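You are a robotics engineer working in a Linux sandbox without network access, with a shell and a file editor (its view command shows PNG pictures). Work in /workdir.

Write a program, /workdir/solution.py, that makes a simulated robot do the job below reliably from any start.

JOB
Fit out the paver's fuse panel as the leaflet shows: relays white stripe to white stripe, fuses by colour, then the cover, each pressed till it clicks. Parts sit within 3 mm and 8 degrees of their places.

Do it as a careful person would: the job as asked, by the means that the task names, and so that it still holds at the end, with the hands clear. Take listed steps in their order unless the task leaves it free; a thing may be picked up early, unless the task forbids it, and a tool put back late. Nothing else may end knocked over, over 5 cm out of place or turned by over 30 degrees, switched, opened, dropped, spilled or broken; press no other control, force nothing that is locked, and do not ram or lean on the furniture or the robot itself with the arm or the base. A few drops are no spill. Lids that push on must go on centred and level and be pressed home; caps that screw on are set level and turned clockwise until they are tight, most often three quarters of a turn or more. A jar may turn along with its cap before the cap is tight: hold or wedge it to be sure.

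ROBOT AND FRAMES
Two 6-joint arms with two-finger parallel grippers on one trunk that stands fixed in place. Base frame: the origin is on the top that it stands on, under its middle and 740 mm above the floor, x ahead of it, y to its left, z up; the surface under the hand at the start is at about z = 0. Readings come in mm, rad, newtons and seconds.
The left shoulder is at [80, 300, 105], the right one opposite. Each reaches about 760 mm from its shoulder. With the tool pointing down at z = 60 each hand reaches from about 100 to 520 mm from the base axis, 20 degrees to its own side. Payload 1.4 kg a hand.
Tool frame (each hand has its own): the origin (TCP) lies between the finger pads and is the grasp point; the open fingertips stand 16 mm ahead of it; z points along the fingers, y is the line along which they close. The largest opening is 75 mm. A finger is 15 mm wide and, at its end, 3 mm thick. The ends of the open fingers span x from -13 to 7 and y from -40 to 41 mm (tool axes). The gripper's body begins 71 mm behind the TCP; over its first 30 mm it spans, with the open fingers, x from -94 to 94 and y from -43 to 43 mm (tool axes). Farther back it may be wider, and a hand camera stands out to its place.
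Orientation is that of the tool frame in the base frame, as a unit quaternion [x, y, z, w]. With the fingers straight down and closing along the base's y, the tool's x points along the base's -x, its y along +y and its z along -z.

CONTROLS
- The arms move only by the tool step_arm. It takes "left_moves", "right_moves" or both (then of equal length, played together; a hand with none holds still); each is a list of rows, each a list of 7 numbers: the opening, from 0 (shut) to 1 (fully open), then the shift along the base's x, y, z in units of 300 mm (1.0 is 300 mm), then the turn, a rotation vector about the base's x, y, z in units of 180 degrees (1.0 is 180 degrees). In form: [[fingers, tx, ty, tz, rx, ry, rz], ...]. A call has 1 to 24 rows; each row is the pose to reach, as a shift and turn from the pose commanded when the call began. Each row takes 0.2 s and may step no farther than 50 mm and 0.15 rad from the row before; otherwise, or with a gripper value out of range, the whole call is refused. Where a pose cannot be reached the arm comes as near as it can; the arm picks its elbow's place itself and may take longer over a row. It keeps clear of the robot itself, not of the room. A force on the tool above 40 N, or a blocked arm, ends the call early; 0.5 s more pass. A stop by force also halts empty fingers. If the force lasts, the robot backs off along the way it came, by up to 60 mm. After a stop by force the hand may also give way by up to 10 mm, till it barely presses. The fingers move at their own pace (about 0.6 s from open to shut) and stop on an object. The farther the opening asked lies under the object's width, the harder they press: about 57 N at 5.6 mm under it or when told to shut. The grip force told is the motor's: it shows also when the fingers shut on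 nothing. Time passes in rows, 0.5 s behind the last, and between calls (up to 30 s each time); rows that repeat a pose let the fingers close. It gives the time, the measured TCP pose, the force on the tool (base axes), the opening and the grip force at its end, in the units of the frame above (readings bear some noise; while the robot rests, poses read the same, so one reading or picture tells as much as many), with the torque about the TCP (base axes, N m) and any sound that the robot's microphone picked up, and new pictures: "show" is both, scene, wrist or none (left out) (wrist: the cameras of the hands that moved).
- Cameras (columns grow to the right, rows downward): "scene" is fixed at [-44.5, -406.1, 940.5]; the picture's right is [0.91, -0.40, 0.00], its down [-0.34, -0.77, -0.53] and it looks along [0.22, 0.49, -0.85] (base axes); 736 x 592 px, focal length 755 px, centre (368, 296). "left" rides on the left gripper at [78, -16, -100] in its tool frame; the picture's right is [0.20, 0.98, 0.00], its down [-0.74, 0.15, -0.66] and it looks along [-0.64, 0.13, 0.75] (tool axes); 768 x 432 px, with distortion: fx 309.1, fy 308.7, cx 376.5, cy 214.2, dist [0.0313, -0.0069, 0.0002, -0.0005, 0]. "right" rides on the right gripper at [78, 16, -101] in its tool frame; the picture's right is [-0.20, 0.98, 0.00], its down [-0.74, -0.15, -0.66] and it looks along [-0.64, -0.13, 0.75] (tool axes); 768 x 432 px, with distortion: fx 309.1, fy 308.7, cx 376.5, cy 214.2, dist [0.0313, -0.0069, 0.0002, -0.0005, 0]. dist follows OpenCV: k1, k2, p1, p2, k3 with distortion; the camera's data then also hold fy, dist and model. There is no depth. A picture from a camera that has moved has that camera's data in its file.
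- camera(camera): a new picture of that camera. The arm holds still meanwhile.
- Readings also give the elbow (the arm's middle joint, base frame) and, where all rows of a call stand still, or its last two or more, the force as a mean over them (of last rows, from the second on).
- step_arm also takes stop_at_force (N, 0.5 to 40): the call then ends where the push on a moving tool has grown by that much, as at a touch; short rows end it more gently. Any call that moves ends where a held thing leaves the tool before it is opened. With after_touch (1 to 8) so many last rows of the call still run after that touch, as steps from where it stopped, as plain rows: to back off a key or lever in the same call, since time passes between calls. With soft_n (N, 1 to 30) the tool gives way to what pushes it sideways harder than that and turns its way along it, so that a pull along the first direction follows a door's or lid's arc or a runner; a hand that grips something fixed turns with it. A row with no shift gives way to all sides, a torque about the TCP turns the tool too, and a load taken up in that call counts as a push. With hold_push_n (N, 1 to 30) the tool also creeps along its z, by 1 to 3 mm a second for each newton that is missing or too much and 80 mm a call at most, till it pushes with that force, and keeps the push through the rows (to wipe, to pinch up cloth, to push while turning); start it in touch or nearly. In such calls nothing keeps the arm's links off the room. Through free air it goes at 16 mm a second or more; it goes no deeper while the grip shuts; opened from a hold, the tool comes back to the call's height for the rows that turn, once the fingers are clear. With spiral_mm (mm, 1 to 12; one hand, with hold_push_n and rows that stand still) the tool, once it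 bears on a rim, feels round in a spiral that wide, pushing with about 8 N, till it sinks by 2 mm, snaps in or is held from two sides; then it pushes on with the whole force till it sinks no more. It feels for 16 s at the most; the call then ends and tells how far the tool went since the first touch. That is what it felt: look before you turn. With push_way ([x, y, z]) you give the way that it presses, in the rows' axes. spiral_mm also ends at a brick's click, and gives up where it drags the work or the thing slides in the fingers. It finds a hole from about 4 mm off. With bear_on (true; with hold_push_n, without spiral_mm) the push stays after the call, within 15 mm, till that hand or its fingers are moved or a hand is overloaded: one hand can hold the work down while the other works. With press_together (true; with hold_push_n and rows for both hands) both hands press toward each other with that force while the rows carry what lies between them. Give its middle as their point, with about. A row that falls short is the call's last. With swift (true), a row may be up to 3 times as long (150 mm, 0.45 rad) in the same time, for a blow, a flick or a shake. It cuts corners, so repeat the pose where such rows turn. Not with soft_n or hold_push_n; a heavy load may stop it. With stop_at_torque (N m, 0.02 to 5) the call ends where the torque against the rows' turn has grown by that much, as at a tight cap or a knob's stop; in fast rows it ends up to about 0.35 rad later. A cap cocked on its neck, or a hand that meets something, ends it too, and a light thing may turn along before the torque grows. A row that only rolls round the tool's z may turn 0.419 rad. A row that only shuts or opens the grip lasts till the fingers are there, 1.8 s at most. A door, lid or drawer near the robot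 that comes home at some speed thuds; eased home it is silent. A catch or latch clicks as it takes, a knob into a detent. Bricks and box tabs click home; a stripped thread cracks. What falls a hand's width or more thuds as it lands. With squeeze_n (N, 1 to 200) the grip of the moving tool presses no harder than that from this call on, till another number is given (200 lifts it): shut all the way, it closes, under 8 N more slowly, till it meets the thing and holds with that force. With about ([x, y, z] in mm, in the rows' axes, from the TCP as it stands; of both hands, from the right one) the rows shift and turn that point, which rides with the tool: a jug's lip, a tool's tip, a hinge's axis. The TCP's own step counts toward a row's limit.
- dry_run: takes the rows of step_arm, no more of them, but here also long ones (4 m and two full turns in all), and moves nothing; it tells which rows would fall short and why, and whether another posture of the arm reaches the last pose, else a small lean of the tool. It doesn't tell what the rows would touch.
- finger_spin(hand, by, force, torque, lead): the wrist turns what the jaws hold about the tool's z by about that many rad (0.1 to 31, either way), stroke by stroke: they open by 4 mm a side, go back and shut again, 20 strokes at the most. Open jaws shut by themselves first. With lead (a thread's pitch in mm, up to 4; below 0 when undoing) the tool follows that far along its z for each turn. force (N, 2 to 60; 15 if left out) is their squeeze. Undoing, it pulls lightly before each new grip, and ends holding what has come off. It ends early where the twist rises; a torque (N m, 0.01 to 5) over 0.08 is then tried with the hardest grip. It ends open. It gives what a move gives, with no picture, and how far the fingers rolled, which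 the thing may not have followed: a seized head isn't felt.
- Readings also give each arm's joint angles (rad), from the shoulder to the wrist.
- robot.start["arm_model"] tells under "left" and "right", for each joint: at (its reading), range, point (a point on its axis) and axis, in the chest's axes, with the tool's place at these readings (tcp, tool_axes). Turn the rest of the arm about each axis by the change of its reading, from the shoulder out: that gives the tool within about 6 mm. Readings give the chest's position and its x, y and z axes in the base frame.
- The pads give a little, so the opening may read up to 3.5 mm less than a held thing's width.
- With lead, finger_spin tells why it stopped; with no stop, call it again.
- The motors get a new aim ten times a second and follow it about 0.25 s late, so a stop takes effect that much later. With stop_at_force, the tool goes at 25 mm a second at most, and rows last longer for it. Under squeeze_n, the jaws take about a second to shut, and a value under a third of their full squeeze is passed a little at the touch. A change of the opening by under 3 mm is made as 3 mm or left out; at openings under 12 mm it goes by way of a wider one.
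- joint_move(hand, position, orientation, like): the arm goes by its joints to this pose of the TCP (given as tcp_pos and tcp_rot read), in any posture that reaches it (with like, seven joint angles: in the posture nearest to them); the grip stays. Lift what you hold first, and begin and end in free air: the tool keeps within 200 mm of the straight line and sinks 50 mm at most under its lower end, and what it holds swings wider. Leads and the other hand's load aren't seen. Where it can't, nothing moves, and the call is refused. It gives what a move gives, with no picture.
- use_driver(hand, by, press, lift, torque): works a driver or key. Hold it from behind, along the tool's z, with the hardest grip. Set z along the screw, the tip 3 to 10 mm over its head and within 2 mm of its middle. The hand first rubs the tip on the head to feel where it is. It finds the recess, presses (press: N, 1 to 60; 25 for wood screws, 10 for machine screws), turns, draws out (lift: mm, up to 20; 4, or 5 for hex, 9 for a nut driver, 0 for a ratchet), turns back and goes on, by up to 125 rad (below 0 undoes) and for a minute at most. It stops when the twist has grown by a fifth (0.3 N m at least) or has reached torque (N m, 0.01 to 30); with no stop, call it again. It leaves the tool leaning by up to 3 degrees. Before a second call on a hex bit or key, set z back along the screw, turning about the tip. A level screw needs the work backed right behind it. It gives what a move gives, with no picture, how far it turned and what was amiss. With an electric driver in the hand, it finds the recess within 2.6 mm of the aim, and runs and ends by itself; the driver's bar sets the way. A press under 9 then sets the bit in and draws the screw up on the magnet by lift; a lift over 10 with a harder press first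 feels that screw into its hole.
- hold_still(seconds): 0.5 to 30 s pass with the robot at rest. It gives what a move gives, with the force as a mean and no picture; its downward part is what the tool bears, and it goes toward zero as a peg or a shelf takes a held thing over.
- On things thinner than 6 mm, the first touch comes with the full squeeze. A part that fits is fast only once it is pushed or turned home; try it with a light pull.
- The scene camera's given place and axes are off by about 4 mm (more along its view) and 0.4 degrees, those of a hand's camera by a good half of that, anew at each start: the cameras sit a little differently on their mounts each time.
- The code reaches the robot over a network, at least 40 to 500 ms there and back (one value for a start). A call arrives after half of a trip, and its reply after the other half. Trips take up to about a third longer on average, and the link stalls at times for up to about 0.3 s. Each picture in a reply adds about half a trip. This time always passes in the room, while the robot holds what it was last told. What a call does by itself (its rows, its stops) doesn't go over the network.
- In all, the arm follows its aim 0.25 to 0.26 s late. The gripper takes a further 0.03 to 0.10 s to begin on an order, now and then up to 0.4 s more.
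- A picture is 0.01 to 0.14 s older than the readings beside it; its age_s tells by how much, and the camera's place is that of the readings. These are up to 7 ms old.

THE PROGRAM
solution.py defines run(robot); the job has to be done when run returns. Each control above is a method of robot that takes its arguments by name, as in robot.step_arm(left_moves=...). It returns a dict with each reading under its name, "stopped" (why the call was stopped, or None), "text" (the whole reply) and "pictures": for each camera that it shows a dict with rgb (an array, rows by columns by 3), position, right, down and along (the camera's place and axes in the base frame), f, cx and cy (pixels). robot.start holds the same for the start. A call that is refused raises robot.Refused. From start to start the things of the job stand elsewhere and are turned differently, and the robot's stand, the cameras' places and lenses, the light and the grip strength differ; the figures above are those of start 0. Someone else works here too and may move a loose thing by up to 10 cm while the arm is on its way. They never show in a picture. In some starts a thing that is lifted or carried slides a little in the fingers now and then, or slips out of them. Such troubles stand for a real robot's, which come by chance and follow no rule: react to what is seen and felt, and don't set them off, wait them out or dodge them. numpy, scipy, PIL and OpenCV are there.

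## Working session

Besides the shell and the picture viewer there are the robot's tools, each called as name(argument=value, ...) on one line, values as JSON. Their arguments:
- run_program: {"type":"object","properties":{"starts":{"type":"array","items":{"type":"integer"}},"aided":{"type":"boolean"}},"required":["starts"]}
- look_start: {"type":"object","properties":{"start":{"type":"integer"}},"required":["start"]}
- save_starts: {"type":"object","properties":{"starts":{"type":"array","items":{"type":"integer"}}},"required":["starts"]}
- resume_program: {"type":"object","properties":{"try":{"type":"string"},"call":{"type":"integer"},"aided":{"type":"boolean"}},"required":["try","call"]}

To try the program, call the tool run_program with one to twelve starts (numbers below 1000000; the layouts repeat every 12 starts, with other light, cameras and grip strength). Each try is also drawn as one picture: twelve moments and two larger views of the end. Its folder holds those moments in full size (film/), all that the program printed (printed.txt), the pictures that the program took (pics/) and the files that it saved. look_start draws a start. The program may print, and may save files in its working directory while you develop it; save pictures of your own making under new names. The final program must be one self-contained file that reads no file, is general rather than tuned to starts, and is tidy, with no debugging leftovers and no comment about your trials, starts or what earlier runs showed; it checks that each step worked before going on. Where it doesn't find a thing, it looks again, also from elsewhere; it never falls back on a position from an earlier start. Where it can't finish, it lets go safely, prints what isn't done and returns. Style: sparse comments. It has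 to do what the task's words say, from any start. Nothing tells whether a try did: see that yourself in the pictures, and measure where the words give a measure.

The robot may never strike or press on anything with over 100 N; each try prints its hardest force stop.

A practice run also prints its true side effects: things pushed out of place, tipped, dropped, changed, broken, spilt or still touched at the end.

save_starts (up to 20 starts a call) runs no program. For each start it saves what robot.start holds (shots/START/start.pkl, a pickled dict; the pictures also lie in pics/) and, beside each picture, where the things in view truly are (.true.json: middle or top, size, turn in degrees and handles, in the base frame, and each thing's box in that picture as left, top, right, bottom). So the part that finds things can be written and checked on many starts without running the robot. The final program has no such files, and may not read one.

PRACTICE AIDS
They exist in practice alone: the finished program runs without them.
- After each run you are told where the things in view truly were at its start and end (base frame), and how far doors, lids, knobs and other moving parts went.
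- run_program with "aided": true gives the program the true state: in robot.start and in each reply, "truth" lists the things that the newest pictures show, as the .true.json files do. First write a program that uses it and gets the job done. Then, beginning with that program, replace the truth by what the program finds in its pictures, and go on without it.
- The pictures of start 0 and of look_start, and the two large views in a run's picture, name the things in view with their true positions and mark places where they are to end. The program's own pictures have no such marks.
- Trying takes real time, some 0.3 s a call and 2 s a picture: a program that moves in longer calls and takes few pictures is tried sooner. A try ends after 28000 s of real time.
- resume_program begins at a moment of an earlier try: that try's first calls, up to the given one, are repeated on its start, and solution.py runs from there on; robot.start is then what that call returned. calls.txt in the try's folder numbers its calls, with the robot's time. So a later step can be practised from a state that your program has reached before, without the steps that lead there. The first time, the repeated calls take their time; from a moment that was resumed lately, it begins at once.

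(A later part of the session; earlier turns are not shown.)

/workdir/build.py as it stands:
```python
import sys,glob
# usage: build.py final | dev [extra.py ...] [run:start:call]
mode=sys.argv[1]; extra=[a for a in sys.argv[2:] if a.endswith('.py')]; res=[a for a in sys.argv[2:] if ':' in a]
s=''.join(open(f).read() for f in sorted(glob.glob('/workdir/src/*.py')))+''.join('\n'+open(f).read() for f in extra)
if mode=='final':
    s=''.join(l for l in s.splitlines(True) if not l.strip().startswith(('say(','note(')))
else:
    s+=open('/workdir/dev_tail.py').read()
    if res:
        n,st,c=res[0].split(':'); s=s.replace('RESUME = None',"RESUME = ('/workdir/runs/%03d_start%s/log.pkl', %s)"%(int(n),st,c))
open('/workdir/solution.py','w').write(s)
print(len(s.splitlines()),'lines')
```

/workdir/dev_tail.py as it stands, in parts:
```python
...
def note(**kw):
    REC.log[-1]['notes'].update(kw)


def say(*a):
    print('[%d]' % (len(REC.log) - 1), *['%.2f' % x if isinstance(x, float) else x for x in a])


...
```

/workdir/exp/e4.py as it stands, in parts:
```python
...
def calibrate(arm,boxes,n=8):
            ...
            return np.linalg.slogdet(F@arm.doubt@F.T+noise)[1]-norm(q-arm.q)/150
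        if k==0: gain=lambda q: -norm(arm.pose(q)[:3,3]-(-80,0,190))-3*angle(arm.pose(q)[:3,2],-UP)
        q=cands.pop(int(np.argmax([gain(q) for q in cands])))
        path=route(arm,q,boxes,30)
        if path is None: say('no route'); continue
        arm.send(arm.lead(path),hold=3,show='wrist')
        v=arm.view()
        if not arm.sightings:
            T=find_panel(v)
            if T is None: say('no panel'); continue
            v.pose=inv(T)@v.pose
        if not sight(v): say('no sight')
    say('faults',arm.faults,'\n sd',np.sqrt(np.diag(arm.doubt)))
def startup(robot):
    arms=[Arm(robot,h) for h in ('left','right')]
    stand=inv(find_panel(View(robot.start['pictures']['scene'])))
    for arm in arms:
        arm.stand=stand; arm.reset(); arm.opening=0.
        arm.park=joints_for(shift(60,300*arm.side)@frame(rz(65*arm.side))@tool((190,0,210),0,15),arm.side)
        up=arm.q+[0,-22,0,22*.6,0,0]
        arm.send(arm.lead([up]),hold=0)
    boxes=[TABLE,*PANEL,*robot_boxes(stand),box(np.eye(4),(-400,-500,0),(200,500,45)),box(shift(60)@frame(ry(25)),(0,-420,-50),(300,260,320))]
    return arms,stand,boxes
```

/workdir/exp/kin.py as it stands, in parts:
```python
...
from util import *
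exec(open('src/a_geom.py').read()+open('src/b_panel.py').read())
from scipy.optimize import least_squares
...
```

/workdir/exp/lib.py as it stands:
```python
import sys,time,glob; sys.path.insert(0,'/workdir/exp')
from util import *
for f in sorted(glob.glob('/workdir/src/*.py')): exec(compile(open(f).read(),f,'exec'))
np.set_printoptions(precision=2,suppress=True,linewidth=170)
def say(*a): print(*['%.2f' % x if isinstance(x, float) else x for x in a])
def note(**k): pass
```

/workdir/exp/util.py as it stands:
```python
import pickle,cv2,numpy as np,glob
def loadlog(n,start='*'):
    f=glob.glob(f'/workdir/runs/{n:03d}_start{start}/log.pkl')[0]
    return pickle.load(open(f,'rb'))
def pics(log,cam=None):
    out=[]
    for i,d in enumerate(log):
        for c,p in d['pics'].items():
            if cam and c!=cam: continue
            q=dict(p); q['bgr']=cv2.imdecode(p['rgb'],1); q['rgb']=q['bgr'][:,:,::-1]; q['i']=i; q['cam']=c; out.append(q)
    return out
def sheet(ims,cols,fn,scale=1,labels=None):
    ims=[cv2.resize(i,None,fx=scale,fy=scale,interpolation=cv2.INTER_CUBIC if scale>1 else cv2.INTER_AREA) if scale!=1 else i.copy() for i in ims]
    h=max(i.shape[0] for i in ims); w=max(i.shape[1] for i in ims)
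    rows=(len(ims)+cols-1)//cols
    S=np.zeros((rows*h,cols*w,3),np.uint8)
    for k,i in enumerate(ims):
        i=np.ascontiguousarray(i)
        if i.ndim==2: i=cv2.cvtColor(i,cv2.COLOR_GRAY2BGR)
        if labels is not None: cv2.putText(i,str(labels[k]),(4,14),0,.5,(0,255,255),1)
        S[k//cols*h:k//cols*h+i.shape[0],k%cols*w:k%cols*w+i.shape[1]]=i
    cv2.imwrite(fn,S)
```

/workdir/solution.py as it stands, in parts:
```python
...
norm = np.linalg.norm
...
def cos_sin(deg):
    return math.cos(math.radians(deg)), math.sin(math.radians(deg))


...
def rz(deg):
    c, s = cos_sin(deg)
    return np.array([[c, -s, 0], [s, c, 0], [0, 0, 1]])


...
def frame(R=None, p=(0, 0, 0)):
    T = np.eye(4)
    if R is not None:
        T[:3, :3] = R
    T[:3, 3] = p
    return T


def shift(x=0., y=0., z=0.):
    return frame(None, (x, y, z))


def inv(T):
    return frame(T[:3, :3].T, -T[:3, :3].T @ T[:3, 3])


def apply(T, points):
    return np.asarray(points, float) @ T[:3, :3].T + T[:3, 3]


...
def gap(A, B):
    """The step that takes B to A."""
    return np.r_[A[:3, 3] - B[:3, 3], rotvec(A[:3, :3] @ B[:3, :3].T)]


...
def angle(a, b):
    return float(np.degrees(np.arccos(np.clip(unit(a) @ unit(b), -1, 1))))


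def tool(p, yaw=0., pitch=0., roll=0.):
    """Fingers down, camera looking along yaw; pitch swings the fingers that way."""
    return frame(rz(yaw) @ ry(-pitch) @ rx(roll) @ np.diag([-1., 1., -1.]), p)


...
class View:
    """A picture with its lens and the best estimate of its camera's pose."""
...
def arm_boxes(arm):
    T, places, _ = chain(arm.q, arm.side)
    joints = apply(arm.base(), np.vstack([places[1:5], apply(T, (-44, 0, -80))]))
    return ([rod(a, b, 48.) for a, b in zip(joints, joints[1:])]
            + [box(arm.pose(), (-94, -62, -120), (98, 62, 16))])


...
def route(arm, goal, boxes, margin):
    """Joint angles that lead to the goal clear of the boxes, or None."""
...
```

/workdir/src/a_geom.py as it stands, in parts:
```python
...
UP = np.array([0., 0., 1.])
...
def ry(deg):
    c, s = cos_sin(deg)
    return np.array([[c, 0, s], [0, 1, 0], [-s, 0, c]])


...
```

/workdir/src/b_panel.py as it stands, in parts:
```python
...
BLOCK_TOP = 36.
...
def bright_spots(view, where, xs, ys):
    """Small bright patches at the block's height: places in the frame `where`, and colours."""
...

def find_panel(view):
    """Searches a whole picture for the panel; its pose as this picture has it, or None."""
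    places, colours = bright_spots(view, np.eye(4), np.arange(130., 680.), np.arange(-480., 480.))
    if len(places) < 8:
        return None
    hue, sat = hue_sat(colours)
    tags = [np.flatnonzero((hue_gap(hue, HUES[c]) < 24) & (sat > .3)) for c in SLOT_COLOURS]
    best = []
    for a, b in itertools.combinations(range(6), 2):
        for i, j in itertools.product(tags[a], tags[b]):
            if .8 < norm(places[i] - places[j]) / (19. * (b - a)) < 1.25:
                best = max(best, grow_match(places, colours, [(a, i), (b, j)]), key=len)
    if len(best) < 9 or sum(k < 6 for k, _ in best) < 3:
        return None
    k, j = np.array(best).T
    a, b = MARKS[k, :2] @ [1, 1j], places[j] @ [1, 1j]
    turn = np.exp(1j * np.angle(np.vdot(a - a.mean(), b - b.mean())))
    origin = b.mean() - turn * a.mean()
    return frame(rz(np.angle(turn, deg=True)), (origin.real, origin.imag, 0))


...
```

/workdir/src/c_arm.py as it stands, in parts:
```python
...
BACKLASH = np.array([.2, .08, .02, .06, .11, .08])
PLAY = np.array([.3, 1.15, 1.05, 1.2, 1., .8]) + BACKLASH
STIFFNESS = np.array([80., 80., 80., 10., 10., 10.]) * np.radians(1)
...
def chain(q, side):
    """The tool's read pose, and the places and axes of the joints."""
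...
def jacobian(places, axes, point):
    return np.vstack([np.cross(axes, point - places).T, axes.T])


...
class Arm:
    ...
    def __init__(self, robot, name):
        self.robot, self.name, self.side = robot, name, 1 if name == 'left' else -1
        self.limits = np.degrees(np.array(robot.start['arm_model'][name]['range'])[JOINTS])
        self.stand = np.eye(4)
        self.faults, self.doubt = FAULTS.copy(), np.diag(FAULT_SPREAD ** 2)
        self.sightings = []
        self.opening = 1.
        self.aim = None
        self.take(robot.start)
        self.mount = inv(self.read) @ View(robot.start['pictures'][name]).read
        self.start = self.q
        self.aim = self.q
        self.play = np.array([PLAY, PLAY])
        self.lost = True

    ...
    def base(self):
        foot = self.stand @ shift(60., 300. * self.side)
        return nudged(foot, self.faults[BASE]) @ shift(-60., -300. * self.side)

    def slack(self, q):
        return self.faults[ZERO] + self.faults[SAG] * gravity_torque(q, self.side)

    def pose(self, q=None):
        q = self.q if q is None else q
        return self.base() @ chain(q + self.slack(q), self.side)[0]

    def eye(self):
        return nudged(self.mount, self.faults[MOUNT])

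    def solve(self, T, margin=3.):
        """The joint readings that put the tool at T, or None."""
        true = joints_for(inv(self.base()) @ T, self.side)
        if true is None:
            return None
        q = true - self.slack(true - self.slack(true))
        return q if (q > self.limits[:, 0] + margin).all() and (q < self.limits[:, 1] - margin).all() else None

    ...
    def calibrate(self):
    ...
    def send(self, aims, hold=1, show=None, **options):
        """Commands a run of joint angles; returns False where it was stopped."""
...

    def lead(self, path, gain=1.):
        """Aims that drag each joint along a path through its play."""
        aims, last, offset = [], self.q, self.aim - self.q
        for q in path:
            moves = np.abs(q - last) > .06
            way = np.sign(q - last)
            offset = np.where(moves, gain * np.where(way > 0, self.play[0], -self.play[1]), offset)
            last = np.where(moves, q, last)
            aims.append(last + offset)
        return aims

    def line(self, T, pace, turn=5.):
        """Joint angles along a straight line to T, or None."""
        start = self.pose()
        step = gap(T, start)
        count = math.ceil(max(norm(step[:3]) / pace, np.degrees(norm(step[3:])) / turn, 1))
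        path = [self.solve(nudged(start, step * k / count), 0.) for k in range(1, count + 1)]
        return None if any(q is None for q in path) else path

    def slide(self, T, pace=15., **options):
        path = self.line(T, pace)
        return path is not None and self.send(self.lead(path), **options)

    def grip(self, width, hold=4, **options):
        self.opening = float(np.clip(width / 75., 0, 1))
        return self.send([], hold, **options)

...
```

```bash
cd /workdir && head -20 runs/006_start0/printed.txt; python - <<'EOF'
exec(open('/workdir/exp/lib.py').read())
L=loadlog(6,0)
for i,d in enumerate(L):
    n=d['notes']
    if 'goal' in n and 23<=i<=52: print(i,'err',n['goal']-n['q'],'off',n['aim']-n['q'])
for i,d in enumerate(L):
    n=d['notes']
    if 'press' in n:
        T,P,A=chain(n['q'],1); J=jacobian(P,A,T[:3,3]); J[:3]/=1000
        print(n['press'],J.T@np.r_[d['left_force'],d['left_moment']],J[2],np.radians(n['aim']-n['q'])*80)
EOF
```

```text
can read True /workdir/runs/006_start0
[5] cands 80
[6] no panel
[7] no panel
[8] no panel
[9] no panel
[10] no panel
[11] no panel
[12] no panel
[13] no panel
[14] no panel
[15] no panel
[15] faults [0.   0.   0.   0.   0.   0.   0.   0.04 0.03 0.4  0.65 0.   0.   0.   0.   0.   0.   0.   0.   0.   0.   0.   0.   0.  ] 
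 sd [ 0.5   0.7   0.9   3.    2.5   3.5   0.    0.03  0.06  0.08  0.1   0.   30.   30.    8.    0.01  0.02  0.08  2.5   2.5   2.5   0.    0.    0.  ]
[21] 0 2.3/0.6 1.6/0.2 1.6/0.2 1.7/0.2 1.3/0.2
[27] 1 1.9/0.6 1.8/0.3 1.6/0.2 0.9/0.2 0.5/0.2
[33] 2 2.7/0.7 2.0/0.3 1.9/0.2 1.8/0.2 1.9/0.3
[39] 3 2.6/0.7 0.9/0.2 0.8/0.1 0.8/0.2 0.9/0.2
[45] 4 2.0/0.5 2.0/0.4 1.8/0.3 1.9/0.4 1.8/0.4
[51] 5 2.2/0.6 0.8/0.2 1.0/0.3 0.5/0.3 0.5/0.3
23 err [-0.06 -0.37 -0.04 -0.2  -0.22 -0.11] off [-0.56  0.86  1.03 -1.46  0.89  0.77]
24 err [-0.03  0.06 -0.24 -0.09 -0.14 -0.17] off [-0.53 -1.05  0.83 -1.22 -1.13 -0.96]
25 err [-0.13  0.05 -0.27  0.03 -0.02 -0.1 ] off [-0.63 -1.05 -1.13 -1.19 -1.16 -1.06]
26 err [-0.01  0.05 -0.15 -0.01 -0.03 -0.15] off [-0.64 -1.05 -1.27 -1.23 -1.17 -1.21]
27 err [ 0.01  0.05 -0.09  0.19  0.03  0.2 ] off [-0.61 -1.06 -1.37 -1.03 -1.1  -1.01]
29 err [-0.2  -0.21 -0.19 -0.29 -0.01 -0.13] off [-0.7   1.02  0.88 -1.55 -1.12  0.75]
30 err [ 0.12  0.19 -0.24 -0.2   0.12  0.22] off [ 0.12  0.19 -0.24 -0.2   0.12  0.22]
31 err [ 0.25  0.21 -0.18 -0.21  0.16  0.25] off [ 0.37  0.39 -0.42 -0.41  0.28  0.47]
32 err [ 0.23  0.22 -0.2  -0.17  0.16  0.24] off [ 0.6   0.61 -0.62 -0.58  0.45  0.71]
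33 err [-0.14  0.2  -0.22 -0.16  0.1   0.12] off [ 0.46  0.81 -0.84 -0.74  0.55  0.83]
35 err [ 0.26 -0.42 -0.15 -0.05 -0.29  0.02] off [-0.24  0.81  0.92 -1.31  0.82 -0.86]
36 err [ 0.28  0.1  -0.15  0.02  0.17  0.14] off [ 0.73 -1.01 -1.11 -1.24 -0.83 -0.74]
37 err [ 0.17 -0.01 -0.11  0.05  0.08  0.19] off [ 0.9   0.97 -1.23 -1.21  0.97  0.9 ]
38 err [-0.13 -0.09 -0.1   0.12 -0.01  0.03] off [ 0.77  0.9  -1.33 -1.14  0.96  0.92]
39 err [-0.13 -0.16  0.27 -0.18 -0.12  0.08] off [-0.53 -1.15 -1.06  0.83  0.85  0.97]
41 err [-0.25 -0.   -0.17 -0.26 -0.2  -0.17] off [ 0.25  0.8   0.9  -1.52  0.91  0.71]
42 err [ 0.12  0.04 -0.25 -0.15 -0.01  0.03] off [ 0.12  0.04 -0.25 -0.15 -0.01  0.03]
43 err [-0.    0.03 -0.21 -0.17 -0.01  0.04] off [ 0.12  0.07 -0.46 -0.31 -0.02  0.07]
44 err [-0.18  0.04 -0.19 -0.2  -0.02  0.04] off [-0.06  0.11 -0.66 -0.51 -0.05  0.12]
45 err [-0.17  0.03 -0.18 -0.2  -0.03  0.04] off [-0.23  0.15 -0.84 -0.71 -0.08  0.16]
47 err [-0.11 -0.5  -0.13  0.11 -0.26 -0.13] off [ 0.39  0.73  0.94 -1.15  0.85 -1.01]
48 err [-0.05 -0.02 -0.05 -0.13  0.03  0.03] off [-0.5  -1.12 -1.01  1.01 -0.97 -0.76]
49 err [-0.03 -0.   -0.03  0.05  0.31  0.04] off [-0.48 -1.11 -0.99 -0.96 -0.68 -0.75]
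50 err [ 0.04  0.01 -0.04  0.06  0.22  0.27] off [-0.41 -1.09 -1.   -0.94  1.11 -0.53]
51 err [ 0.03  0.   -0.02  0.07 -0.01  0.28] off [-0.42 -1.1  -0.99 -0.94  1.1   0.99]
24 [-0.08 -0.26 -0.3   0.38  0.15  0.02] [ 0.   -0.14 -0.21  0.03  0.03 -0.  ] [ 0.26  1.03  1.36 -1.5   0.2   0.64]
20 [ 0.18 -0.37 -0.59  0.23 -0.06  0.  ] [ 0.   -0.14 -0.2   0.03  0.03 -0.  ] [ 0.6   1.26  1.21 -1.66  0.29  0.71]
18 [-0.03 -0.38 -0.43  0.45  0.13  0.02] [ 0.   -0.14 -0.2   0.03  0.03 -0.  ] [ 0.55  1.21  1.13 -1.53  0.29  0.67]
16 [-0.01 -0.41 -0.9  -0.05  0.2  -0.1 ] [ 0.   -0.14 -0.2   0.03  0.03 -0.  ] [ 0.07  1.11  1.15 -1.51  0.14  0.53]
14 [-0.01 -0.4  -0.87 -0.02  0.16 -0.06] [ 0.   -0.14 -0.2   0.03  0.03 -0.  ] [ 0.4   1.3   1.22 -1.75  0.29  0.72]
12 [-0.02 -0.4  -0.72  0.17  0.09  0.01] [ 0.   -0.14 -0.2   0.03  0.03 -0.  ] [ 0.5   1.36  1.39 -1.81  0.2   0.63]
10 [ 0.03 -0.57 -0.79  0.49  0.1  -0.  ] [ 0.   -0.14 -0.2   0.03  0.03 -0.  ] [ 0.6   1.54  1.38 -2.07  0.29  0.71]
6 [ 0.08 -1.39 -2.09  0.46  0.18 -0.03] [ 0.   -0.14 -0.2   0.03  0.03 -0.  ] [ 0.41  2.17  2.25 -3.64  0.29  0.73]
2 [-0.06 -1.89 -2.62  0.82  0.4  -0.03] [ 0.   -0.14 -0.2   0.03  0.03 -0.  ] [ 0.37  2.88  3.07 -5.13  0.29  0.7 ]
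-4 [ 0.1  -2.73 -4.07  0.77  0.48 -0.1 ] [ 0.   -0.14 -0.2   0.03  0.03 -0.  ] [ 0.13  3.9   4.23 -7.46  0.14  0.56]
-10 [ 0.39 -3.54 -5.31  0.8   0.35 -0.07] [ 0.   -0.14 -0.19  0.03  0.03 -0.  ] [ 0.01  4.41  5.12 -9.89 -0.01  0.58]
0 [ 0.21 -2.69 -3.63  0.68  0.24  0.02] [ 0.   -0.14 -0.2   0.03  0.03 -0.  ] [ 0.48  3.24  3.48 -5.94  0.02  0.53]
10 [ 0.22 -1.26 -1.99 -0.07 -0.04 -0.01] [ 0.   -0.14 -0.2   0.03  0.03 -0.  ] [ 0.22  1.53  1.39 -2.1   0.02  0.44]
14 [ 0.12 -0.82 -1.05  0.03 -0.05  0.05] [ 0.   -0.14 -0.2   0.03  0.03 -0.  ] [ 0.53  0.83  0.5  -0.59  0.02  0.49]
18 [ 0.13 -0.12 -0.24 -0.21 -0.13  0.02] [ 0.   -0.14 -0.2   0.03  0.03 -0.  ] [ 0.24  0.14 -0.45  0.94 -0.04  0.46]
24 [-0.08  0.51  1.   -0.04 -0.03  0.04] [ 0.   -0.14 -0.2   0.03  0.03  0.  ] [ 0.27 -0.84 -1.77  2.15 -0.01  0.47]
40 [ 0.18  0.41  0.62 -0.31 -0.28  0.06] [ 0.   -0.14 -0.2   0.04  0.03  0.  ] [ 0.52 -1.02 -2.03  2.17 -0.02  0.48]
```

```bash
cd /workdir
python - <<'EOF'
s=open('src/b_panel.py').read()
s=s.replace('''def find_panel(view):
    """Searches a whole picture for the panel; its pose as this picture has it, or None."""
    places, colours = bright_spots(view, np.eye(4), np''','''def find_panel(view, stand):
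    """Searches a whole picture for the panel; its pose as this picture has it, or None."""
    places, colours = bright_spots(view, stand, np''')
s=s.replace("return frame(rz(np.angle(turn, deg=True))","return stand @ frame(rz(np.angle(turn, deg=True))")
open('src/b_panel.py','w').write(s)
s=open('src/c_arm.py').read()
a=s.index('    def lead('); b=s.index('    def line(')
s=s[:a]+'''    def lead(self, path, insist=False):
        """Aims that drag each joint along a path through its play."""
        aims, last, offset = [], self.q, self.aim - self.q
        for q in path:
            moves = np.abs(q - last) > .06
            up, down = self.play[0], -self.play[1]
            if insist:
                up, down = np.maximum(up, offset), np.minimum(down, offset)
            offset = np.where(moves, np.where(q > last, up, down), offset)
            last = np.where(moves, q, last)
            aims.append(last + offset)
        return aims

    def jacobian(self, point):
        base, (_, places, axes) = self.base(), chain(self.q + self.slack(self.q), self.side)
        return jacobian(apply(base, places), axes @ base[:3, :3].T, point) * np.radians(1)

    def settle(self, T, tip=(0, 0, 16), within=.7, tries=6):
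        """Works a point of the tool onto its place, mostly with the finer joints of the wrist."""
        weight = np.array([1, 1, .5, 50, 50, 50])
        for attempt in range(tries + 1):
            now = self.pose()
            miss = gap(T @ shift(*tip), now @ shift(*tip)) * weight
            if norm(miss[:3]) < within and norm(miss[3:]) < 1.2 or attempt == tries:
                return norm(miss[:3])
            J = self.jacobian(apply(now, tip)) * weight[:, None]
            free = (np.abs(np.linalg.lstsq(J, miss, rcond=None)[0]) > .25) | (np.arange(6) > 2)
            step, before = np.zeros(6), self.q
            step[free] = np.linalg.lstsq(J[:, free], miss, rcond=None)[0]
            if not self.send(self.lead([self.q + step], True)):
                return np.inf
            offset, moved = self.aim - self.q, np.abs(self.q - before) > .2
            for way, seen in zip(self.play, (offset, -offset)):
                way += .3 * (moved & (np.abs(seen - way) < .4 * way)) * (seen - way)

'''+s[b:]
s=s.replace('''PLAY = np.array([.3, 1.15, 1.05, 1.2, 1., .8]) + BACKLASH''','''PLAY = np.array([[.55, .95, .9, 1.1, 1., .9], [.55, 1.1, 1.2, 1.25, 1.05, .9]])''').replace("np.array([PLAY, PLAY])","PLAY.copy()")
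open('src/c_arm.py','w').write(s)
s=open('exp/e4.py').read()
s=s.replace("find_panel(v)","find_panel(v,arm.stand)").replace("find_panel(View(robot.start['pictures']['scene']))","find_panel(View(robot.start['pictures']['scene']),np.eye(4))")
s+='''
def go(arm,T,boxes,hold=1,**kw):
    q=arm.solve(T)
    assert q is not None,'unreachable'
    p=route(arm,q,boxes,10)
    assert p is not None,'no route'
    return arm.send(arm.lead(p),hold=hold,**kw)
def tell(arm,name,tag=''):
    for t in arm.reply.get('truth',[]):
        if t['name']==name:
            c=np.array(t['centre'])-(330,150,0)
            if norm(c-arm.pose()[:3,3])<90: say(tag,name,c,'yaw',t['yaw'],'tilt',t['tilt'],'in tool',apply(inv(arm.pose()),c),'w',arm.width,'f',arm.reply[arm.name+'_finger_force'],np.array(arm.reply[arm.name+'_force']))
    if 'sound' in arm.reply['text'] or 'heard' in arm.reply['text']: say([l for l in arm.reply['text'].splitlines() if 'sound' in l or 'heard' in l])
'''
open('exp/e4.py','w').write(s)
EOF
cat > exp/e5run.py <<'EOF'
def run(robot):
    arms,stand,boxes=startup(robot)
    L,R=arms
    R.send(R.lead(route(R,R.park,boxes+arm_boxes(L),20)))
    boxes=boxes+arm_boxes(R)
    calibrate(L,boxes,10)
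    arm=L; name='yellow fuse'
    c=np.array([88-330,98-150,0.]); yaw=103
    T=tool(c+(0,0,17),yaw+180)@shift(-8,0,0)
    arm.opening=45/75
    go(arm,shift(0,0,60)@T,boxes)
    arm.slide(shift(0,0,14)@T); say(arm.settle(shift(0,0,12)@T)); arm.send([],1,'wrist'); tell(arm,name)
    arm.slide(T,5); say(arm.settle(T)); arm.send([],1,'wrist'); tell(arm,name)
    arm.grip(0,6,squeeze_n=15,show='wrist'); tell(arm,name,'shut')
    arm.slide(shift(0,0,70)@T,show='wrist'); tell(arm,name,'up')
    P=np.array([-2,0,12.]); Lb=27.; y=-60
    def at(beta,pitch,extra=0,up=0):
        c,s=cos_sin(beta)
        return tool((26.4+Lb*c+extra,y,29+Lb*s+up),0,pitch)@shift(*-P)
    go(arm,at(40,40,6,50),boxes)
    arm.slide(at(40,40,6)); say(arm.settle(at(40,40,4))); arm.grip(0,4,squeeze_n=3,show='wrist'); tell(arm,name,'ready')
    for seq in ([(b,40) for b in range(40,66,5)],[(b,40) for b in range(70,91,5)],[(90,p) for p in range(36,19,-4)],[(90,p) for p in range(16,-1,-4)]):
        arm.send(arm.lead([arm.solve(at(*s)) for s in seq]),1,'wrist'); tell(arm,name,seq[-1]); say(gap(arm.pose(),at(*seq[-1])))
    say(arm.settle(at(90,0))); arm.send([],1,'wrist'); tell(arm,name)
    arm.grip(0,4,squeeze_n=40,show='wrist'); tell(arm,name,'tight')
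    arm.slide(at(90,0,4,40),show='wrist'); tell(arm,name,'up')
    print(arm.reply['text'])
EOF
python build.py dev exp/e4.py exp/e5run.py
```

```text
826 lines
```

run_program(starts=[0], aided=true)

```text
start 0: the program ran to its end; ended at 95 s after 42 calls; force stops 0; side effects: panel fuse is still touched; picture: runs/007_start0/film.png
truly, at the start (base frame, mm): orange fuse middle [333.0, -101.0, 4.0], turned 75.0 degrees; yellow fuse middle [88.0, 98.0, 4.0], turned 103.0 degrees; green fuse middle [171.0, 84.0, 4.0], turned 107.0 degrees; blue fuse middle [198.0, -138.0, 22.0], turned 61.0 degrees; green fuse middle [81.0, 10.0, 4.0], turned -13.0 degrees; red fuse middle [124.0, -186.0, 4.0], turned 117.0 degrees; grey relay middle [232.0, 326.0, 14.0], turned -12.0 degrees; brown relay middle [219.0, 159.0, 14.0], turned 79.0 degrees; grey relay middle [135.0, 174.0, 14.0], turned 84.0 degrees; fuse panel cover middle [240.0, 436.0, 18.0], turned 8.0 degrees; terminals box middle [665.0, -330.0, 30.0], turned -95.0 degrees; fuse panel leaflet middle [534.0, -21.0, 133.0], turned -96.0 degrees; contact cleaner can middle [665.0, 650.0, 99.0], turned -70.0 degrees
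truly, at the end (base frame, mm): orange fuse middle [333.0, -101.0, 4.0], turned 75.0 degrees; yellow fuse middle [367.0, 90.0, 90.0], turned 180.0 degrees; green fuse middle [171.0, 84.0, 4.0], turned 107.0 degrees; blue fuse middle [198.0, -138.0, 22.0], turned 61.0 degrees; green fuse middle [81.0, 10.0, 4.0], turned -13.0 degrees; grey relay middle [232.0, 326.0, 14.0], turned -12.0 degrees; brown relay middle [219.0, 159.0, 14.0], turned 79.0 degrees; grey relay middle [135.0, 174.0, 14.0], turned 84.0 degrees; fuse panel cover middle [240.0, 436.0, 18.0], turned 8.0 degrees; fuse panel leaflet middle [534.0, -21.0, 133.0], turned -96.0 degrees
04 0.06 0.09 0.   0.44 0.41 0.94 0.   0.   0.01 0.19 0.52 0.53 0.   0.   0.  ]
[18] 0.60
[19]  yellow fuse [-242.  -52.    4.] yaw 103.00 tilt 89 in tool [ 7.94 -0.16 25.74] w 44.40 f 0.10 [0.7 0.  3.7]
[20] 0.63
[21]  yellow fuse [-242.  -52.    4.] yaw 103.00 tilt 89 in tool [ 8.85  0.1  12.45] w 44.40 f 0.00 [ 1.8 -0.3  3.7]
[22] shut yellow fuse [-242.  -52.    4.] yaw 103.00 tilt 89 in tool [ 8.62  0.38 11.92] w 28.90 f 12.90 [1.3 1.4 5.1]
[23] up yellow fuse [-242.  -54.   74.] yaw 101.00 tilt 88 in tool [ 7.58 -0.14 12.34] w 28.90 f 12.80 [-1.7 -0.2 -3.3]
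[28] 0.45
[29] ready yellow fuse [ 44. -60.  38.] yaw -180.00 tilt 49 in tool [ 7.81  0.02 13.36] w 28.90 f 6.60 [-0.7  0.7  2.1]
[30] (65, 40) yellow fuse [ 37. -60.  44.] yaw -180.00 tilt 39 in tool [ 6.91  0.36 15.41] w 28.90 f 6.90 [ 6.7 -3.8 -0.7]
[30] [ 3.72 -0.4  -1.16  0.   -0.01  0.01]
[31] (90, 40) yellow fuse [ 31. -61.  46.] yaw -179.00 tilt 17 in tool [ 3.7   0.08 19.85] w 28.90 f 6.70 [ 6.  -4.4  0.2]
[31] [ 3.81 -1.11 -0.39 -0.   -0.01  0.01]
[32] (90, 20) yellow fuse [ 32. -61.  47.] yaw -180.00 tilt 18 in tool [-0.34  0.58 24.  ] w 29.20 f 5.10 [-5.9  5.2 -3.4]
[32] [ 2.61 -1.42  2.68 -0.01 -0.02  0.01]
[33] (90, 0) yellow fuse [ 34. -61.  45.] yaw 180.00 tilt 26 in tool [-3.75  0.11 25.17] w 29.20 f 5.20 [-9.3  5.3 -2.8]
[33] [ 5.29 -0.83  2.08 -0.01 -0.02  0.  ]
[39] 1.01
[40]  yellow fuse [ 31. -60.  45.] yaw -180.00 tilt 15 in tool [-7.41  0.13 22.01] w 28.90 f 5.30 [ 4.  -0.5  8.1]
[41] tight yellow fuse [ 31. -60.  45.] yaw -180.00 tilt 15 in tool [-7.41  0.17 21.96] w 28.10 f 30.50 [ 4.1 -1.7  7.8]
[42] up yellow fuse [ 38. -60.  90.] yaw 180.00 tilt 14 in tool [-8.59 -0.42 22.52] w 28.10 f 30.50 [-8.5  4.9 -5. ]
time_s: 94.8
left_tcp_pos: [360.4, 90.1, 113.4]
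left_tcp_rot: [-0.023, 1.0, 0.007, 0.015]
left_force: [-8.5, 4.9, -5.0]
left_moment: [-0.14, -0.07, 0.08]
left_width: 28.1
left_finger_force: 30.5
left_joint angles: [0.555, 0.501, 0.0, 1.237, 1.388, 1.599, 0.6]
left_elbow: [184.9, 223.1, 337.1]
right_tcp_pos: [137.7, -470.2, 208.8]
right_tcp_rot: [0.531, 0.837, -0.073, 0.111]
right_force: [1.2, -0.2, 0.6]
right_moment: [0.15, -0.05, 0.01]
right_width: 0.0
right_finger_force: 43.2
right_joint angles: [-1.138, -0.333, 0.0, 1.745, 1.463, 1.574, -0.005]
right_elbow: [31.8, -240.1, 355.1]
left joints allow a turn about the tool's z of: [2.793, -1.396]
chest position: [-0.0, -0.0, 105.0]
chest axes: [[1.0, 0.0, 0.0], [0.0, 1.0, 0.0], [0.0, 0.0, 1.0]]
calls 43 pics 25 cpu 3
```

```bash
cd /workdir && head -16 runs/007_start0/printed.txt; python - <<'EOF'
exec(open('/workdir/exp/lib.py').read())
L=loadlog(7,0); P=[p for p in pics(L,'left') if p['i']>18]
sheet([p['bgr'][90:290,270:490] for p in P],4,'v/a.png',1.7,[p['i'] for p in P])
EOF
```

```text
[5] cands 80
[6] sight left 20 [-0.32  1.73  3.48] [-1.32 -0.47 -2.38]
[7] sight left 19 [ 1.57 -3.83 -0.13] [2.04 1.   0.08]
[9] sight left 18 [-3.61 -3.17 -1.28] [-0.05 -0.4  -0.05]
[10] sight left 19 [0.58 0.91 0.78] [-0.04  0.11  0.09]
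[11] sight left 18 [-0.5 -1.6  0. ] [-0.05 -0.18 -0.21]
[12] sight left 17 [ 1.   -0.42 -0.93] [-0.15 -0.13 -0.06]
[13] sight left 13 [-0.22  0.59  0.11] [-0.04 -0.15  0.04]
[14] sight left 19 [ 0.05  0.52 -0.36] [0.09 0.01 0.01]
[15] sight left 17 [ 0.43  0.34 -0.61] [-0.03 -0.06  0.  ]
[16] sight left 17 [ 0.61 -0.31 -0.32] [-0.16 -0.2   0.03]
[16] faults [-0.01  0.24  0.26  0.35 -2.33 -3.25  0.    0.04  0.02  0.36  0.63 -0.    5.6  -3.55 -3.44  0.   -0.02  0.02  2.97  1.95 -4.65  0.   -0.01 -0.  ] 
 sd [0.5  0.14 0.35 0.21 0.06 0.24 0.   0.01 0.04 0.06 0.09 0.   0.44 0.41 0.94 0.   0.   0.01 0.19 0.52 0.53 0.   0.   0.  ]
[18] 0.60
[19]  yellow fuse [-242.  -52.    4.] yaw 103.00 tilt 89 in tool [ 7.94 -0.16 25.74] w 44.40 f 0.10 [0.7 0.  3.7]
[20] 0.63
```

View /workdir/v/a.png

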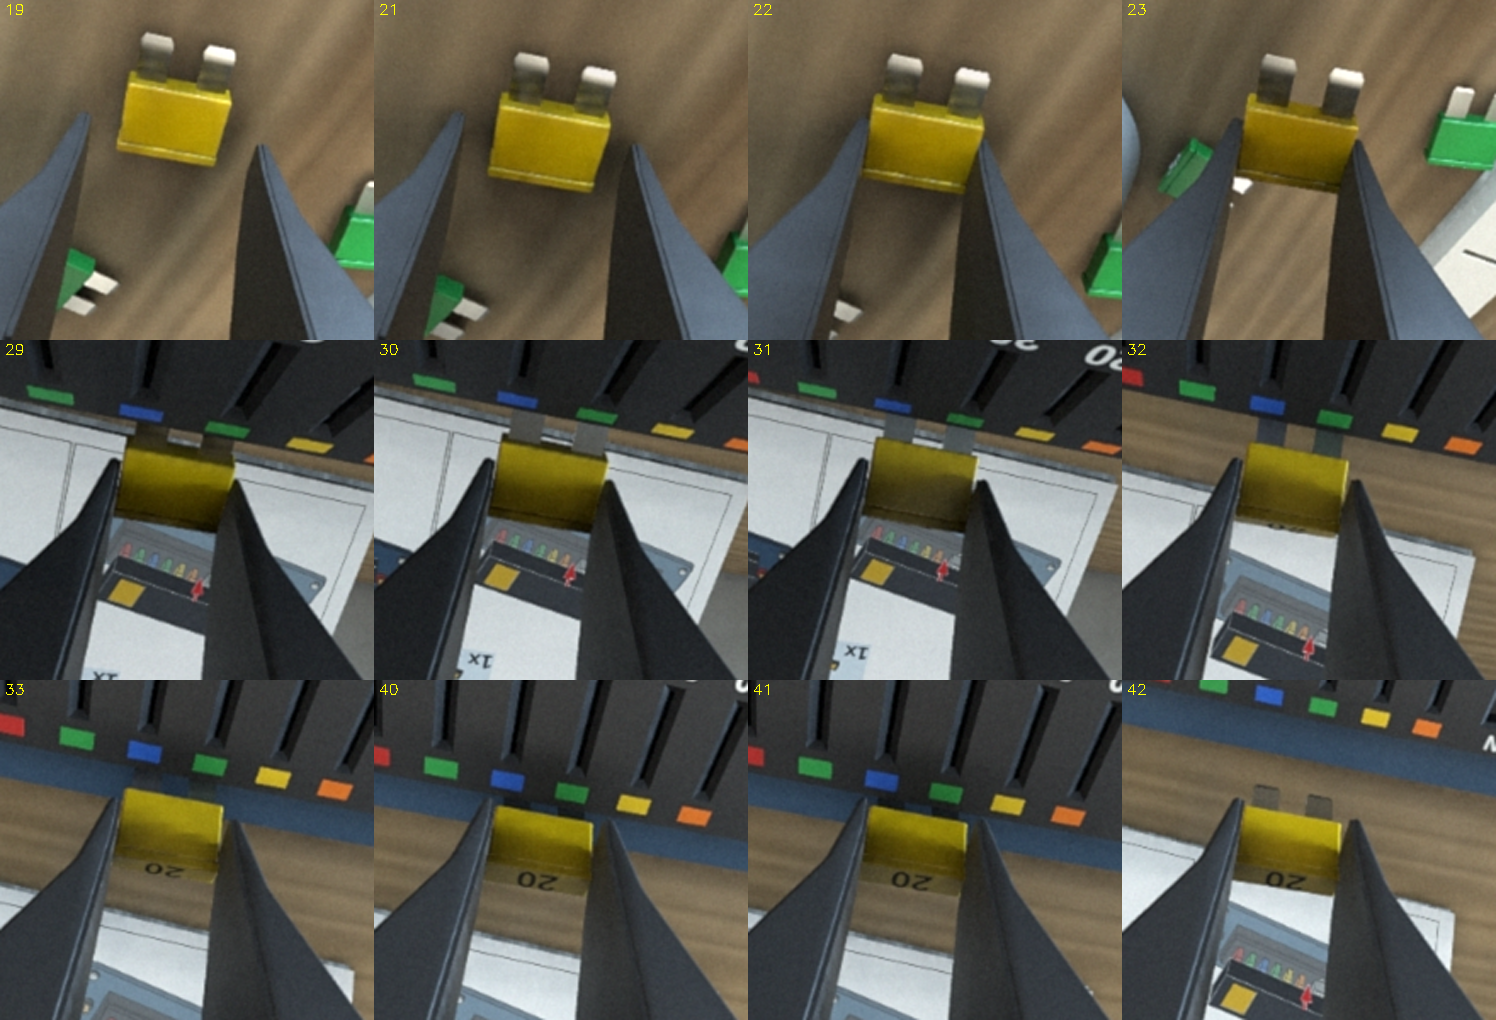

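```bash
cd /workdir && cat >> src/c_arm.py <<'EOF'

    def push(self, T, tip, force, **options):
        """Bears down with a point of the tool, on the vertical through its place at T."""
        T = shift(0, 0, apply(self.pose(), tip)[2] - apply(T, tip)[2]) @ T
        give = -force * 1e-3 * self.jacobian(apply(T, tip))[2] / np.radians(1) / STIFFNESS
        aim = self.solve(T, -9.) + give + np.tanh(give / .3) * self.play.mean(0)
        return self.send(np.linspace(self.aim, aim, 3)[1:], **options)
EOF
cat > exp/e6run.py <<'EOF'
def held(arm,name,half):
    for t in arm.reply['truth']:
        c=np.array(t['centre'])-(330,150,0)
        if t['name']==name and norm(c-arm.pose()[:3,3])<60:
            d=rz(t['yaw'])@ry(-t['tilt'])@-UP
            X=inv(arm.pose()); d=X[:3,:3]@d; c=apply(X,c)
            th=math.degrees(math.atan2(d[0],d[2])); say('held',c,d,th)
            return c*(1,0,1)+half*np.array([math.sin(math.radians(th)),0,math.cos(math.radians(th))]),th
def insert(arm,name,half,y,yaw,boxes,top,depth):
    tip,th=held(arm,name,half)
    at=lambda z: tool((0,y,z),yaw,th)@shift(*-tip)
    go(arm,at(75),boxes)
    arm.slide(at(top+6),10); say(arm.settle(at(top+3),tip)); arm.send([],1,'wrist'); tell(arm,name,'hover')
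    for z in np.linspace(top-2,top-depth,3):
        arm.slide(at(z),3,show='wrist'); tell(arm,name,z); say(gap(arm.pose()@shift(*tip),at(z)@shift(*tip)))
    for F in (4,8,12,16,20,24,28,32):
        arm.push(at(z),tip,F,hold=2,show='wrist'); tell(arm,name,F); say(gap(arm.pose()@shift(*tip),at(z)@shift(*tip)))
        if 'click' in arm.reply['text']: print({k:v for k,v in arm.reply.items() if 'click' in str(v) and k!='text'}); break
    arm.push(at(z),tip,1,hold=1)
    arm.grip(38,4,squeeze_n=200)
    arm.slide(at(75),show='wrist'); tell(arm,name,'left')
def run(robot):
    arms,stand,boxes=startup(robot)
    L,R=arms
    R.send(R.lead(route(R,R.park,boxes+arm_boxes(L),20)))
    boxes=boxes+arm_boxes(R)
    calibrate(L,boxes,10)
    arm=L; name='yellow fuse'
    c=np.array([88-330,98-150,0.]); yaw=103
    T=tool(c+(0,0,17),yaw+180)@shift(-14,0,0)
    arm.opening=45/75
    go(arm,shift(0,0,60)@T,boxes)
    arm.slide(shift(0,0,14)@T); say(arm.settle(shift(0,0,12)@T))
    arm.slide(T,5); say(arm.settle(T))
    arm.grip(0,6,squeeze_n=15,show='wrist'); tell(arm,name,'shut')
    arm.slide(shift(0,0,70)@T,show='wrist'); tell(arm,name,'up')
    P=np.array([-1,0,12.]); Lb=32.; y=-60
    def at(beta,pitch,extra=0,up=0):
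        c,s=cos_sin(beta)
        return tool((26.4+Lb*c+extra,y,29+Lb*s+up),0,pitch)@shift(*-P)
    go(arm,at(40,40,6,50),boxes)
    arm.slide(at(40,40,6)); arm.grip(0,4,squeeze_n=2,show='wrist'); tell(arm,name,'ready')
    for seq in ([(b,40) for b in range(40,91,5)],[(90,p) for p in range(36,-1,-4)]):
        arm.send(arm.lead([arm.solve(at(*s)) for s in seq]),1,'wrist'); tell(arm,name,seq[-1]); say(gap(arm.pose(),at(*seq[-1])))
    arm.grip(0,4,squeeze_n=200,show='wrist'); tell(arm,name,'tight')
    arm.slide(at(90,0,4,40),show='wrist'); tell(arm,name,'up')
    insert(arm,name,17,-34,-90,boxes,36,9)

    name='brown relay'; c=np.array([219-330,159-150,0.]); yaw=79
    T=tool(c+(0,0,26),yaw+180)@shift(-12,0,0)
    arm.opening=48/75
    go(arm,shift(0,0,60)@T,boxes)
    arm.slide(shift(0,0,24)@T); say(arm.settle(shift(0,0,22)@T))
    arm.slide(T,5); say(arm.settle(T))
    arm.grip(0,6,squeeze_n=15,show='wrist'); tell(arm,name,'shut')
    arm.slide(shift(0,0,70)@T,show='wrist'); tell(arm,name,'up')
    y=60
    def at(h,pitch,up=0): return tool((26+h,y,45+up),0,pitch)@shift(*-P)
    go(arm,at(36,40,50),boxes)
    arm.slide(at(36,40)); arm.grip(0,4,squeeze_n=2,show='wrist'); tell(arm,name,'ready')
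    for seq in ([(h,40) for h in range(32,21,-2)],[(h,40) for h in range(20,13,-2)],[(14,p) for p in range(36,19,-4)],[(14,p) for p in range(16,-1,-4)]):
        arm.send(arm.lead([arm.solve(at(*s)) for s in seq]),1,'wrist'); tell(arm,name,seq[-1]); say(gap(arm.pose(),at(*seq[-1])))
    arm.grip(0,4,squeeze_n=200,show='wrist'); tell(arm,name,'tight')
    arm.slide(at(18,0,50),show='wrist'); tell(arm,name,'up')
EOF
python build.py dev exp/e4.py exp/e6run.py 7:0:16
```

```text
870 lines
```

resume_program(try="007_start0", call=16, aided=true)

```text
start 0: the program ran to its end; ended at 157 s after 62 calls; force stops 0; side effects: panel relay is still touched; picture: runs/008_start0/film.png
truly, at the start (base frame, mm): orange fuse middle [333.0, -101.0, 4.0], turned 75.0 degrees; yellow fuse middle [88.0, 98.0, 4.0], turned 103.0 degrees; green fuse middle [171.0, 84.0, 4.0], turned 107.0 degrees; blue fuse middle [198.0, -138.0, 22.0], turned 61.0 degrees; green fuse middle [81.0, 10.0, 4.0], turned -13.0 degrees; red fuse middle [124.0, -186.0, 4.0], turned 117.0 degrees; grey relay middle [232.0, 326.0, 14.0], turned -12.0 degrees; brown relay middle [219.0, 159.0, 14.0], turned 79.0 degrees; grey relay middle [135.0, 174.0, 14.0], turned 84.0 degrees; fuse panel cover middle [240.0, 436.0, 18.0], turned 8.0 degrees; terminals box middle [665.0, -330.0, 30.0], turned -95.0 degrees; fuse panel leaflet middle [534.0, -21.0, 133.0], turned -96.0 degrees; contact cleaner can middle [665.0, 650.0, 99.0], turned -70.0 degrees
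truly, at the end (base frame, mm): orange fuse middle [333.0, -101.0, 4.0], turned 75.0 degrees; yellow fuse middle [329.0, 116.0, 41.0], turned 90.0 degrees; green fuse middle [171.0, 84.0, 4.0], turned 107.0 degrees; blue fuse middle [198.0, -138.0, 22.0], turned 61.0 degrees; green fuse middle [81.0, 10.0, 4.0], turned -13.0 degrees; grey relay middle [232.0, 326.0, 14.0], turned -12.0 degrees; brown relay middle [367.0, 210.0, 88.0], turned 180.0 degrees; grey relay middle [135.0, 174.0, 14.0], turned 84.0 degrees; fuse panel cover middle [240.0, 436.0, 18.0], turned 8.0 degrees; fuse panel leaflet middle [534.0, -21.0, 133.0], turned -96.0 degrees
00 tilt 2 in tool [ 1.13  0.38 27.89] w 28.10 f 51.50 [ 0.3 -0.7  9.7]
[49] [-0.52  0.89  0.69  0.    0.01  0.  ]
[50] 12 yellow fuse [ -1. -34.  41.] yaw 90.00 tilt 2 in tool [ 0.97  0.58 27.81] w 28.10 f 51.30 [ 0.7 -1.3 11.4]
[50] ['heard: snap']
[50] [-1.86  1.1  -4.43  0.01  0.01 -0.  ]
[51] 16 yellow fuse [ -1. -34.  41.] yaw 90.00 tilt 2 in tool [ 0.1   2.72 25.57] w 28.10 f 51.30 [ 3.6 -1.7 19.3]
[51] [-4.12  1.06 -6.78  0.01  0.02 -0.  ]
[52] 20 yellow fuse [ -1. -34.  41.] yaw 90.00 tilt 2 in tool [-2.23  2.73 24.55] w 28.10 f 51.10 [ 2.5 -1.  24.5]
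[52] [-4.26  2.86 -8.63  0.02  0.02 -0.  ]
[53] 24 yellow fuse [ -1. -34.  41.] yaw 90.00 tilt 2 in tool [-3.47  3.04 22.55] w 28.10 f 51.30 [ 4.  -2.7 29.3]
[53] [ -4.66   3.24 -10.94   0.02   0.02   0.  ]
[54] 28 yellow fuse [ -1. -34.  41.] yaw 90.00 tilt 2 in tool [-3.29  3.66 22.04] w 28.10 f 51.50 [ 4.2 -2.4 33.6]
[54] [ -5.31   2.86 -11.32   0.02   0.03  -0.  ]
[55] 32 yellow fuse [ -1. -34.  41.] yaw 90.00 tilt 1 in tool [-3.17  4.52 21.2 ] w 28.10 f 51.30 [ 4.1 -1.1 37. ]
[55] [ -6.22   2.47 -12.01   0.02   0.03  -0.  ]
[58] left yellow fuse [ -1. -34.  41.] yaw 90.00 tilt 0 in tool [22.68 -1.79 73.84] w 38.10 f 0.10 [-0.6 -1.8 -4.3]
[63] 0.50
[67] 0.54
[68] shut brown relay [-112.    9.   14.] yaw 154.00 tilt 90 in tool [12.12 -1.21 12.57] w 27.80 f 12.20 [ 2.7 -4.2 -0.5]
[69] up brown relay [-111.    8.   82.] yaw 117.00 tilt 90 in tool [11.03  0.08 13.01] w 27.80 f 11.70 [-0.7 -1.5 -4.5]
[72] ready brown relay [48. 61. 34.] yaw -179.00 tilt 56 in tool [12.27  0.04 11.77] w 27.80 f 7.20 [-1.2 -0.9  2.8]
[73] (22, 40) brown relay [46. 60. 40.] yaw -179.00 tilt 47 in tool [10.96 -0.42 14.24] w 27.80 f 5.10 [ 8.9 -1.   0.9]
[73] [ 5.34  0.35  4.39  0.   -0.02  0.01]
[74] (14, 40) brown relay [44. 61. 42.] yaw -180.00 tilt 36 in tool [ 8.88  0.3  16.63] w 27.80 f 5.10 [ 8.4 -1.8  0.9]
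[74] [ 7.99  0.71  6.76 -0.   -0.03  0.01]
[75] (14, 20) brown relay [46. 58. 40.] yaw -180.00 tilt 51 in tool [ 8.26  0.18 17.8 ] w 27.80 f 5.60 [-4.3  1.3 -2.8]
[75] [11.74 -2.03  3.68 -0.01 -0.05  0.01]
[76] (14, 0) brown relay [45. 59. 37.] yaw 179.00 tilt 68 in tool [ 6.42  0.29 19.35] w 27.80 f 5.20 [-6.9  1.4 -3.5]
[76] [11.4  -1.09 -0.34 -0.01 -0.05  0.  ]
[77] tight brown relay [45. 59. 38.] yaw 179.00 tilt 68 in tool [ 6.06  0.31 18.45] w 27.00 f 52.50 [-6.8  0.4 -1.6]
[78] up brown relay [37. 59. 88.] yaw 180.00 tilt 71 in tool [ 6.89 -0.94 19.06] w 27.00 f 52.00 [-9.7  2.1 -3.9]
calls 79 pics 42 cpu 4
```

```bash
cd /workdir && sed -n 14,46p runs/008_start0/printed.txt; python - <<'EOF'
exec(open('/workdir/exp/lib.py').read())
L=loadlog(8,0); P=[p for p in pics(L,'left') if p['i']>18]
print({k:v for k,v in L[50].items() if 'snap' in str(v) and k!='text' and k!='pics'})
P=[p for p in P if p['i'] in (22,29,31,43,44,46,49,50,55,58,68,72,73,74,75,78)] if 0 else P
print([p['i'] for p in P])
P=[P[i] for i in (0,3,4,6,7,8,10,12,13,18,19,21,22,23,24,25,27,28)]
sheet([p['bgr'][70:270,270:490] for p in P],6,'v/a.png',1.25,[p['i'] for p in P])
EOF
```

```text
[21] 0.36
[26] 0.52
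[27] shut yellow fuse [-242.  -52.    4.] yaw 103.00 tilt 89 in tool [15.09 -0.37 14.26] w 28.50 f 11.20 [-1.6 -0.8  0. ]
[28] up yellow fuse [-243.  -52.   71.] yaw 95.00 tilt 88 in tool [14.67 -0.91 13.77] w 28.50 f 11.40 [-1.6 -0.6 -4.6]
[31] ready yellow fuse [ 46. -59.  37.] yaw -180.00 tilt 49 in tool [14.76  0.45 14.83] w 28.90 f 5.40 [0.1 0.5 4.1]
[32] (90, 40) yellow fuse [ 31. -61.  47.] yaw -180.00 tilt 14 in tool [10.46 -0.44 23.92] w 28.90 f 4.90 [ 7.1 -5.7  1.5]
[32] [ 5.19 -0.49  2.34 -0.01 -0.02  0.01]
[33] (90, 0) yellow fuse [ 33. -63.  47.] yaw -180.00 tilt 24 in tool [ 3.43 -0.32 27.76] w 28.90 f 5.50 [-7.6  5.2 -3.4]
[33] [ 9.67 -2.35  1.88 -0.01 -0.05  0.01]
[34] tight yellow fuse [ 33. -63.  47.] yaw -180.00 tilt 22 in tool [ 1.86 -0.44 28.47] w 28.10 f 51.70 [-6.7  4.  -3.2]
[35] up yellow fuse [ 27. -61.  87.] yaw -180.00 tilt 24 in tool [ 2.41  0.25 28.75] w 28.10 f 51.30 [-10.3   5.   -5.4]
[35] held [ 2.41  0.25 28.75] [0.42 0.   0.91] 24.55
[43] 0.62
[44] hover yellow fuse [ -2. -32.  55.] yaw 90.00 tilt 0 in tool [ 3.76 -0.56 28.44] w 28.10 f 51.60 [-2.7  1.3  0.9]
[45] 34.00 yellow fuse [  0. -34.  51.] yaw 90.00 tilt 2 in tool [ 3.33  0.2  28.26] w 28.10 f 51.30 [1.2 1.2 4.7]
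[45] [-0.16 -1.03 -0.06  0.   -0.   -0.  ]
[46] 30.50 yellow fuse [  0. -33.  50.] yaw 90.00 tilt 2 in tool [ 3.85 -0.22 28.17] w 28.10 f 50.90 [ 0.5 -1.4  4. ]
[46] [ 0.27 -0.62  2.58 -0.   -0.   -0.  ]
[47] 27.00 yellow fuse [  0. -33.  49.] yaw 90.00 tilt 2 in tool [ 4.13 -0.32 27.81] w 28.10 f 51.10 [0.2 0.5 6.3]
[47] [ 0.37 -1.04  4.87 -0.01 -0.    0.  ]
[48] 4 yellow fuse [  0. -33.  48.] yaw 90.00 tilt 2 in tool [ 2.63 -0.28 28.1 ] w 28.10 f 51.80 [-0.3 -0.9  6. ]
[48] [ 0.26  0.51  3.5  -0.    0.    0.  ]
[49] 8 yellow fuse [  0. -34.  46.] yaw 90.00 tilt 2 in tool [ 1.13  0.38 27.89] w 28.10 f 51.50 [ 0.3 -0.7  9.7]
[49] [-0.52  0.89  0.69  0.    0.01  0.  ]
[50] 12 yellow fuse [ -1. -34.  41.] yaw 90.00 tilt 2 in tool [ 0.97  0.58 27.81] w 28.10 f 51.30 [ 0.7 -1.3 11.4]
[50] ['heard: snap']
[50] [-1.86  1.1  -4.43  0.01  0.01 -0.  ]
[51] 16 yellow fuse [ -1. -34.  41.] yaw 90.00 tilt 2 in tool [ 0.1   2.72 25.57] w 28.10 f 51.30 [ 3.6 -1.7 19.3]
[51] [-4.12  1.06 -6.78  0.01  0.02 -0.  ]
[52] 20 yellow fuse [ -1. -34.  41.] yaw 90.00 tilt 2 in tool [-2.23  2.73 24.55] w 28.10 f 51.10 [ 2.5 -1.  24.5]
[52] [-4.26  2.86 -8.63  0.02  0.02 -0.  ]
[53] 24 yellow fuse [ -1. -34.  41.] yaw 90.00 tilt 2 in tool [-3.47  3.04 22.55] w 28.10 f 51.30 [ 4.  -2.7 29.3]
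[53] [ -4.66   3.24 -10.94   0.02   0.02   0.  ]
{'heard': 'snap'}
[27, 28, 31, 32, 33, 34, 35, 44, 45, 46, 47, 48, 49, 50, 51, 52, 53, 54, 55, 58, 68, 69, 72, 73, 74, 75, 76, 77, 78]
```

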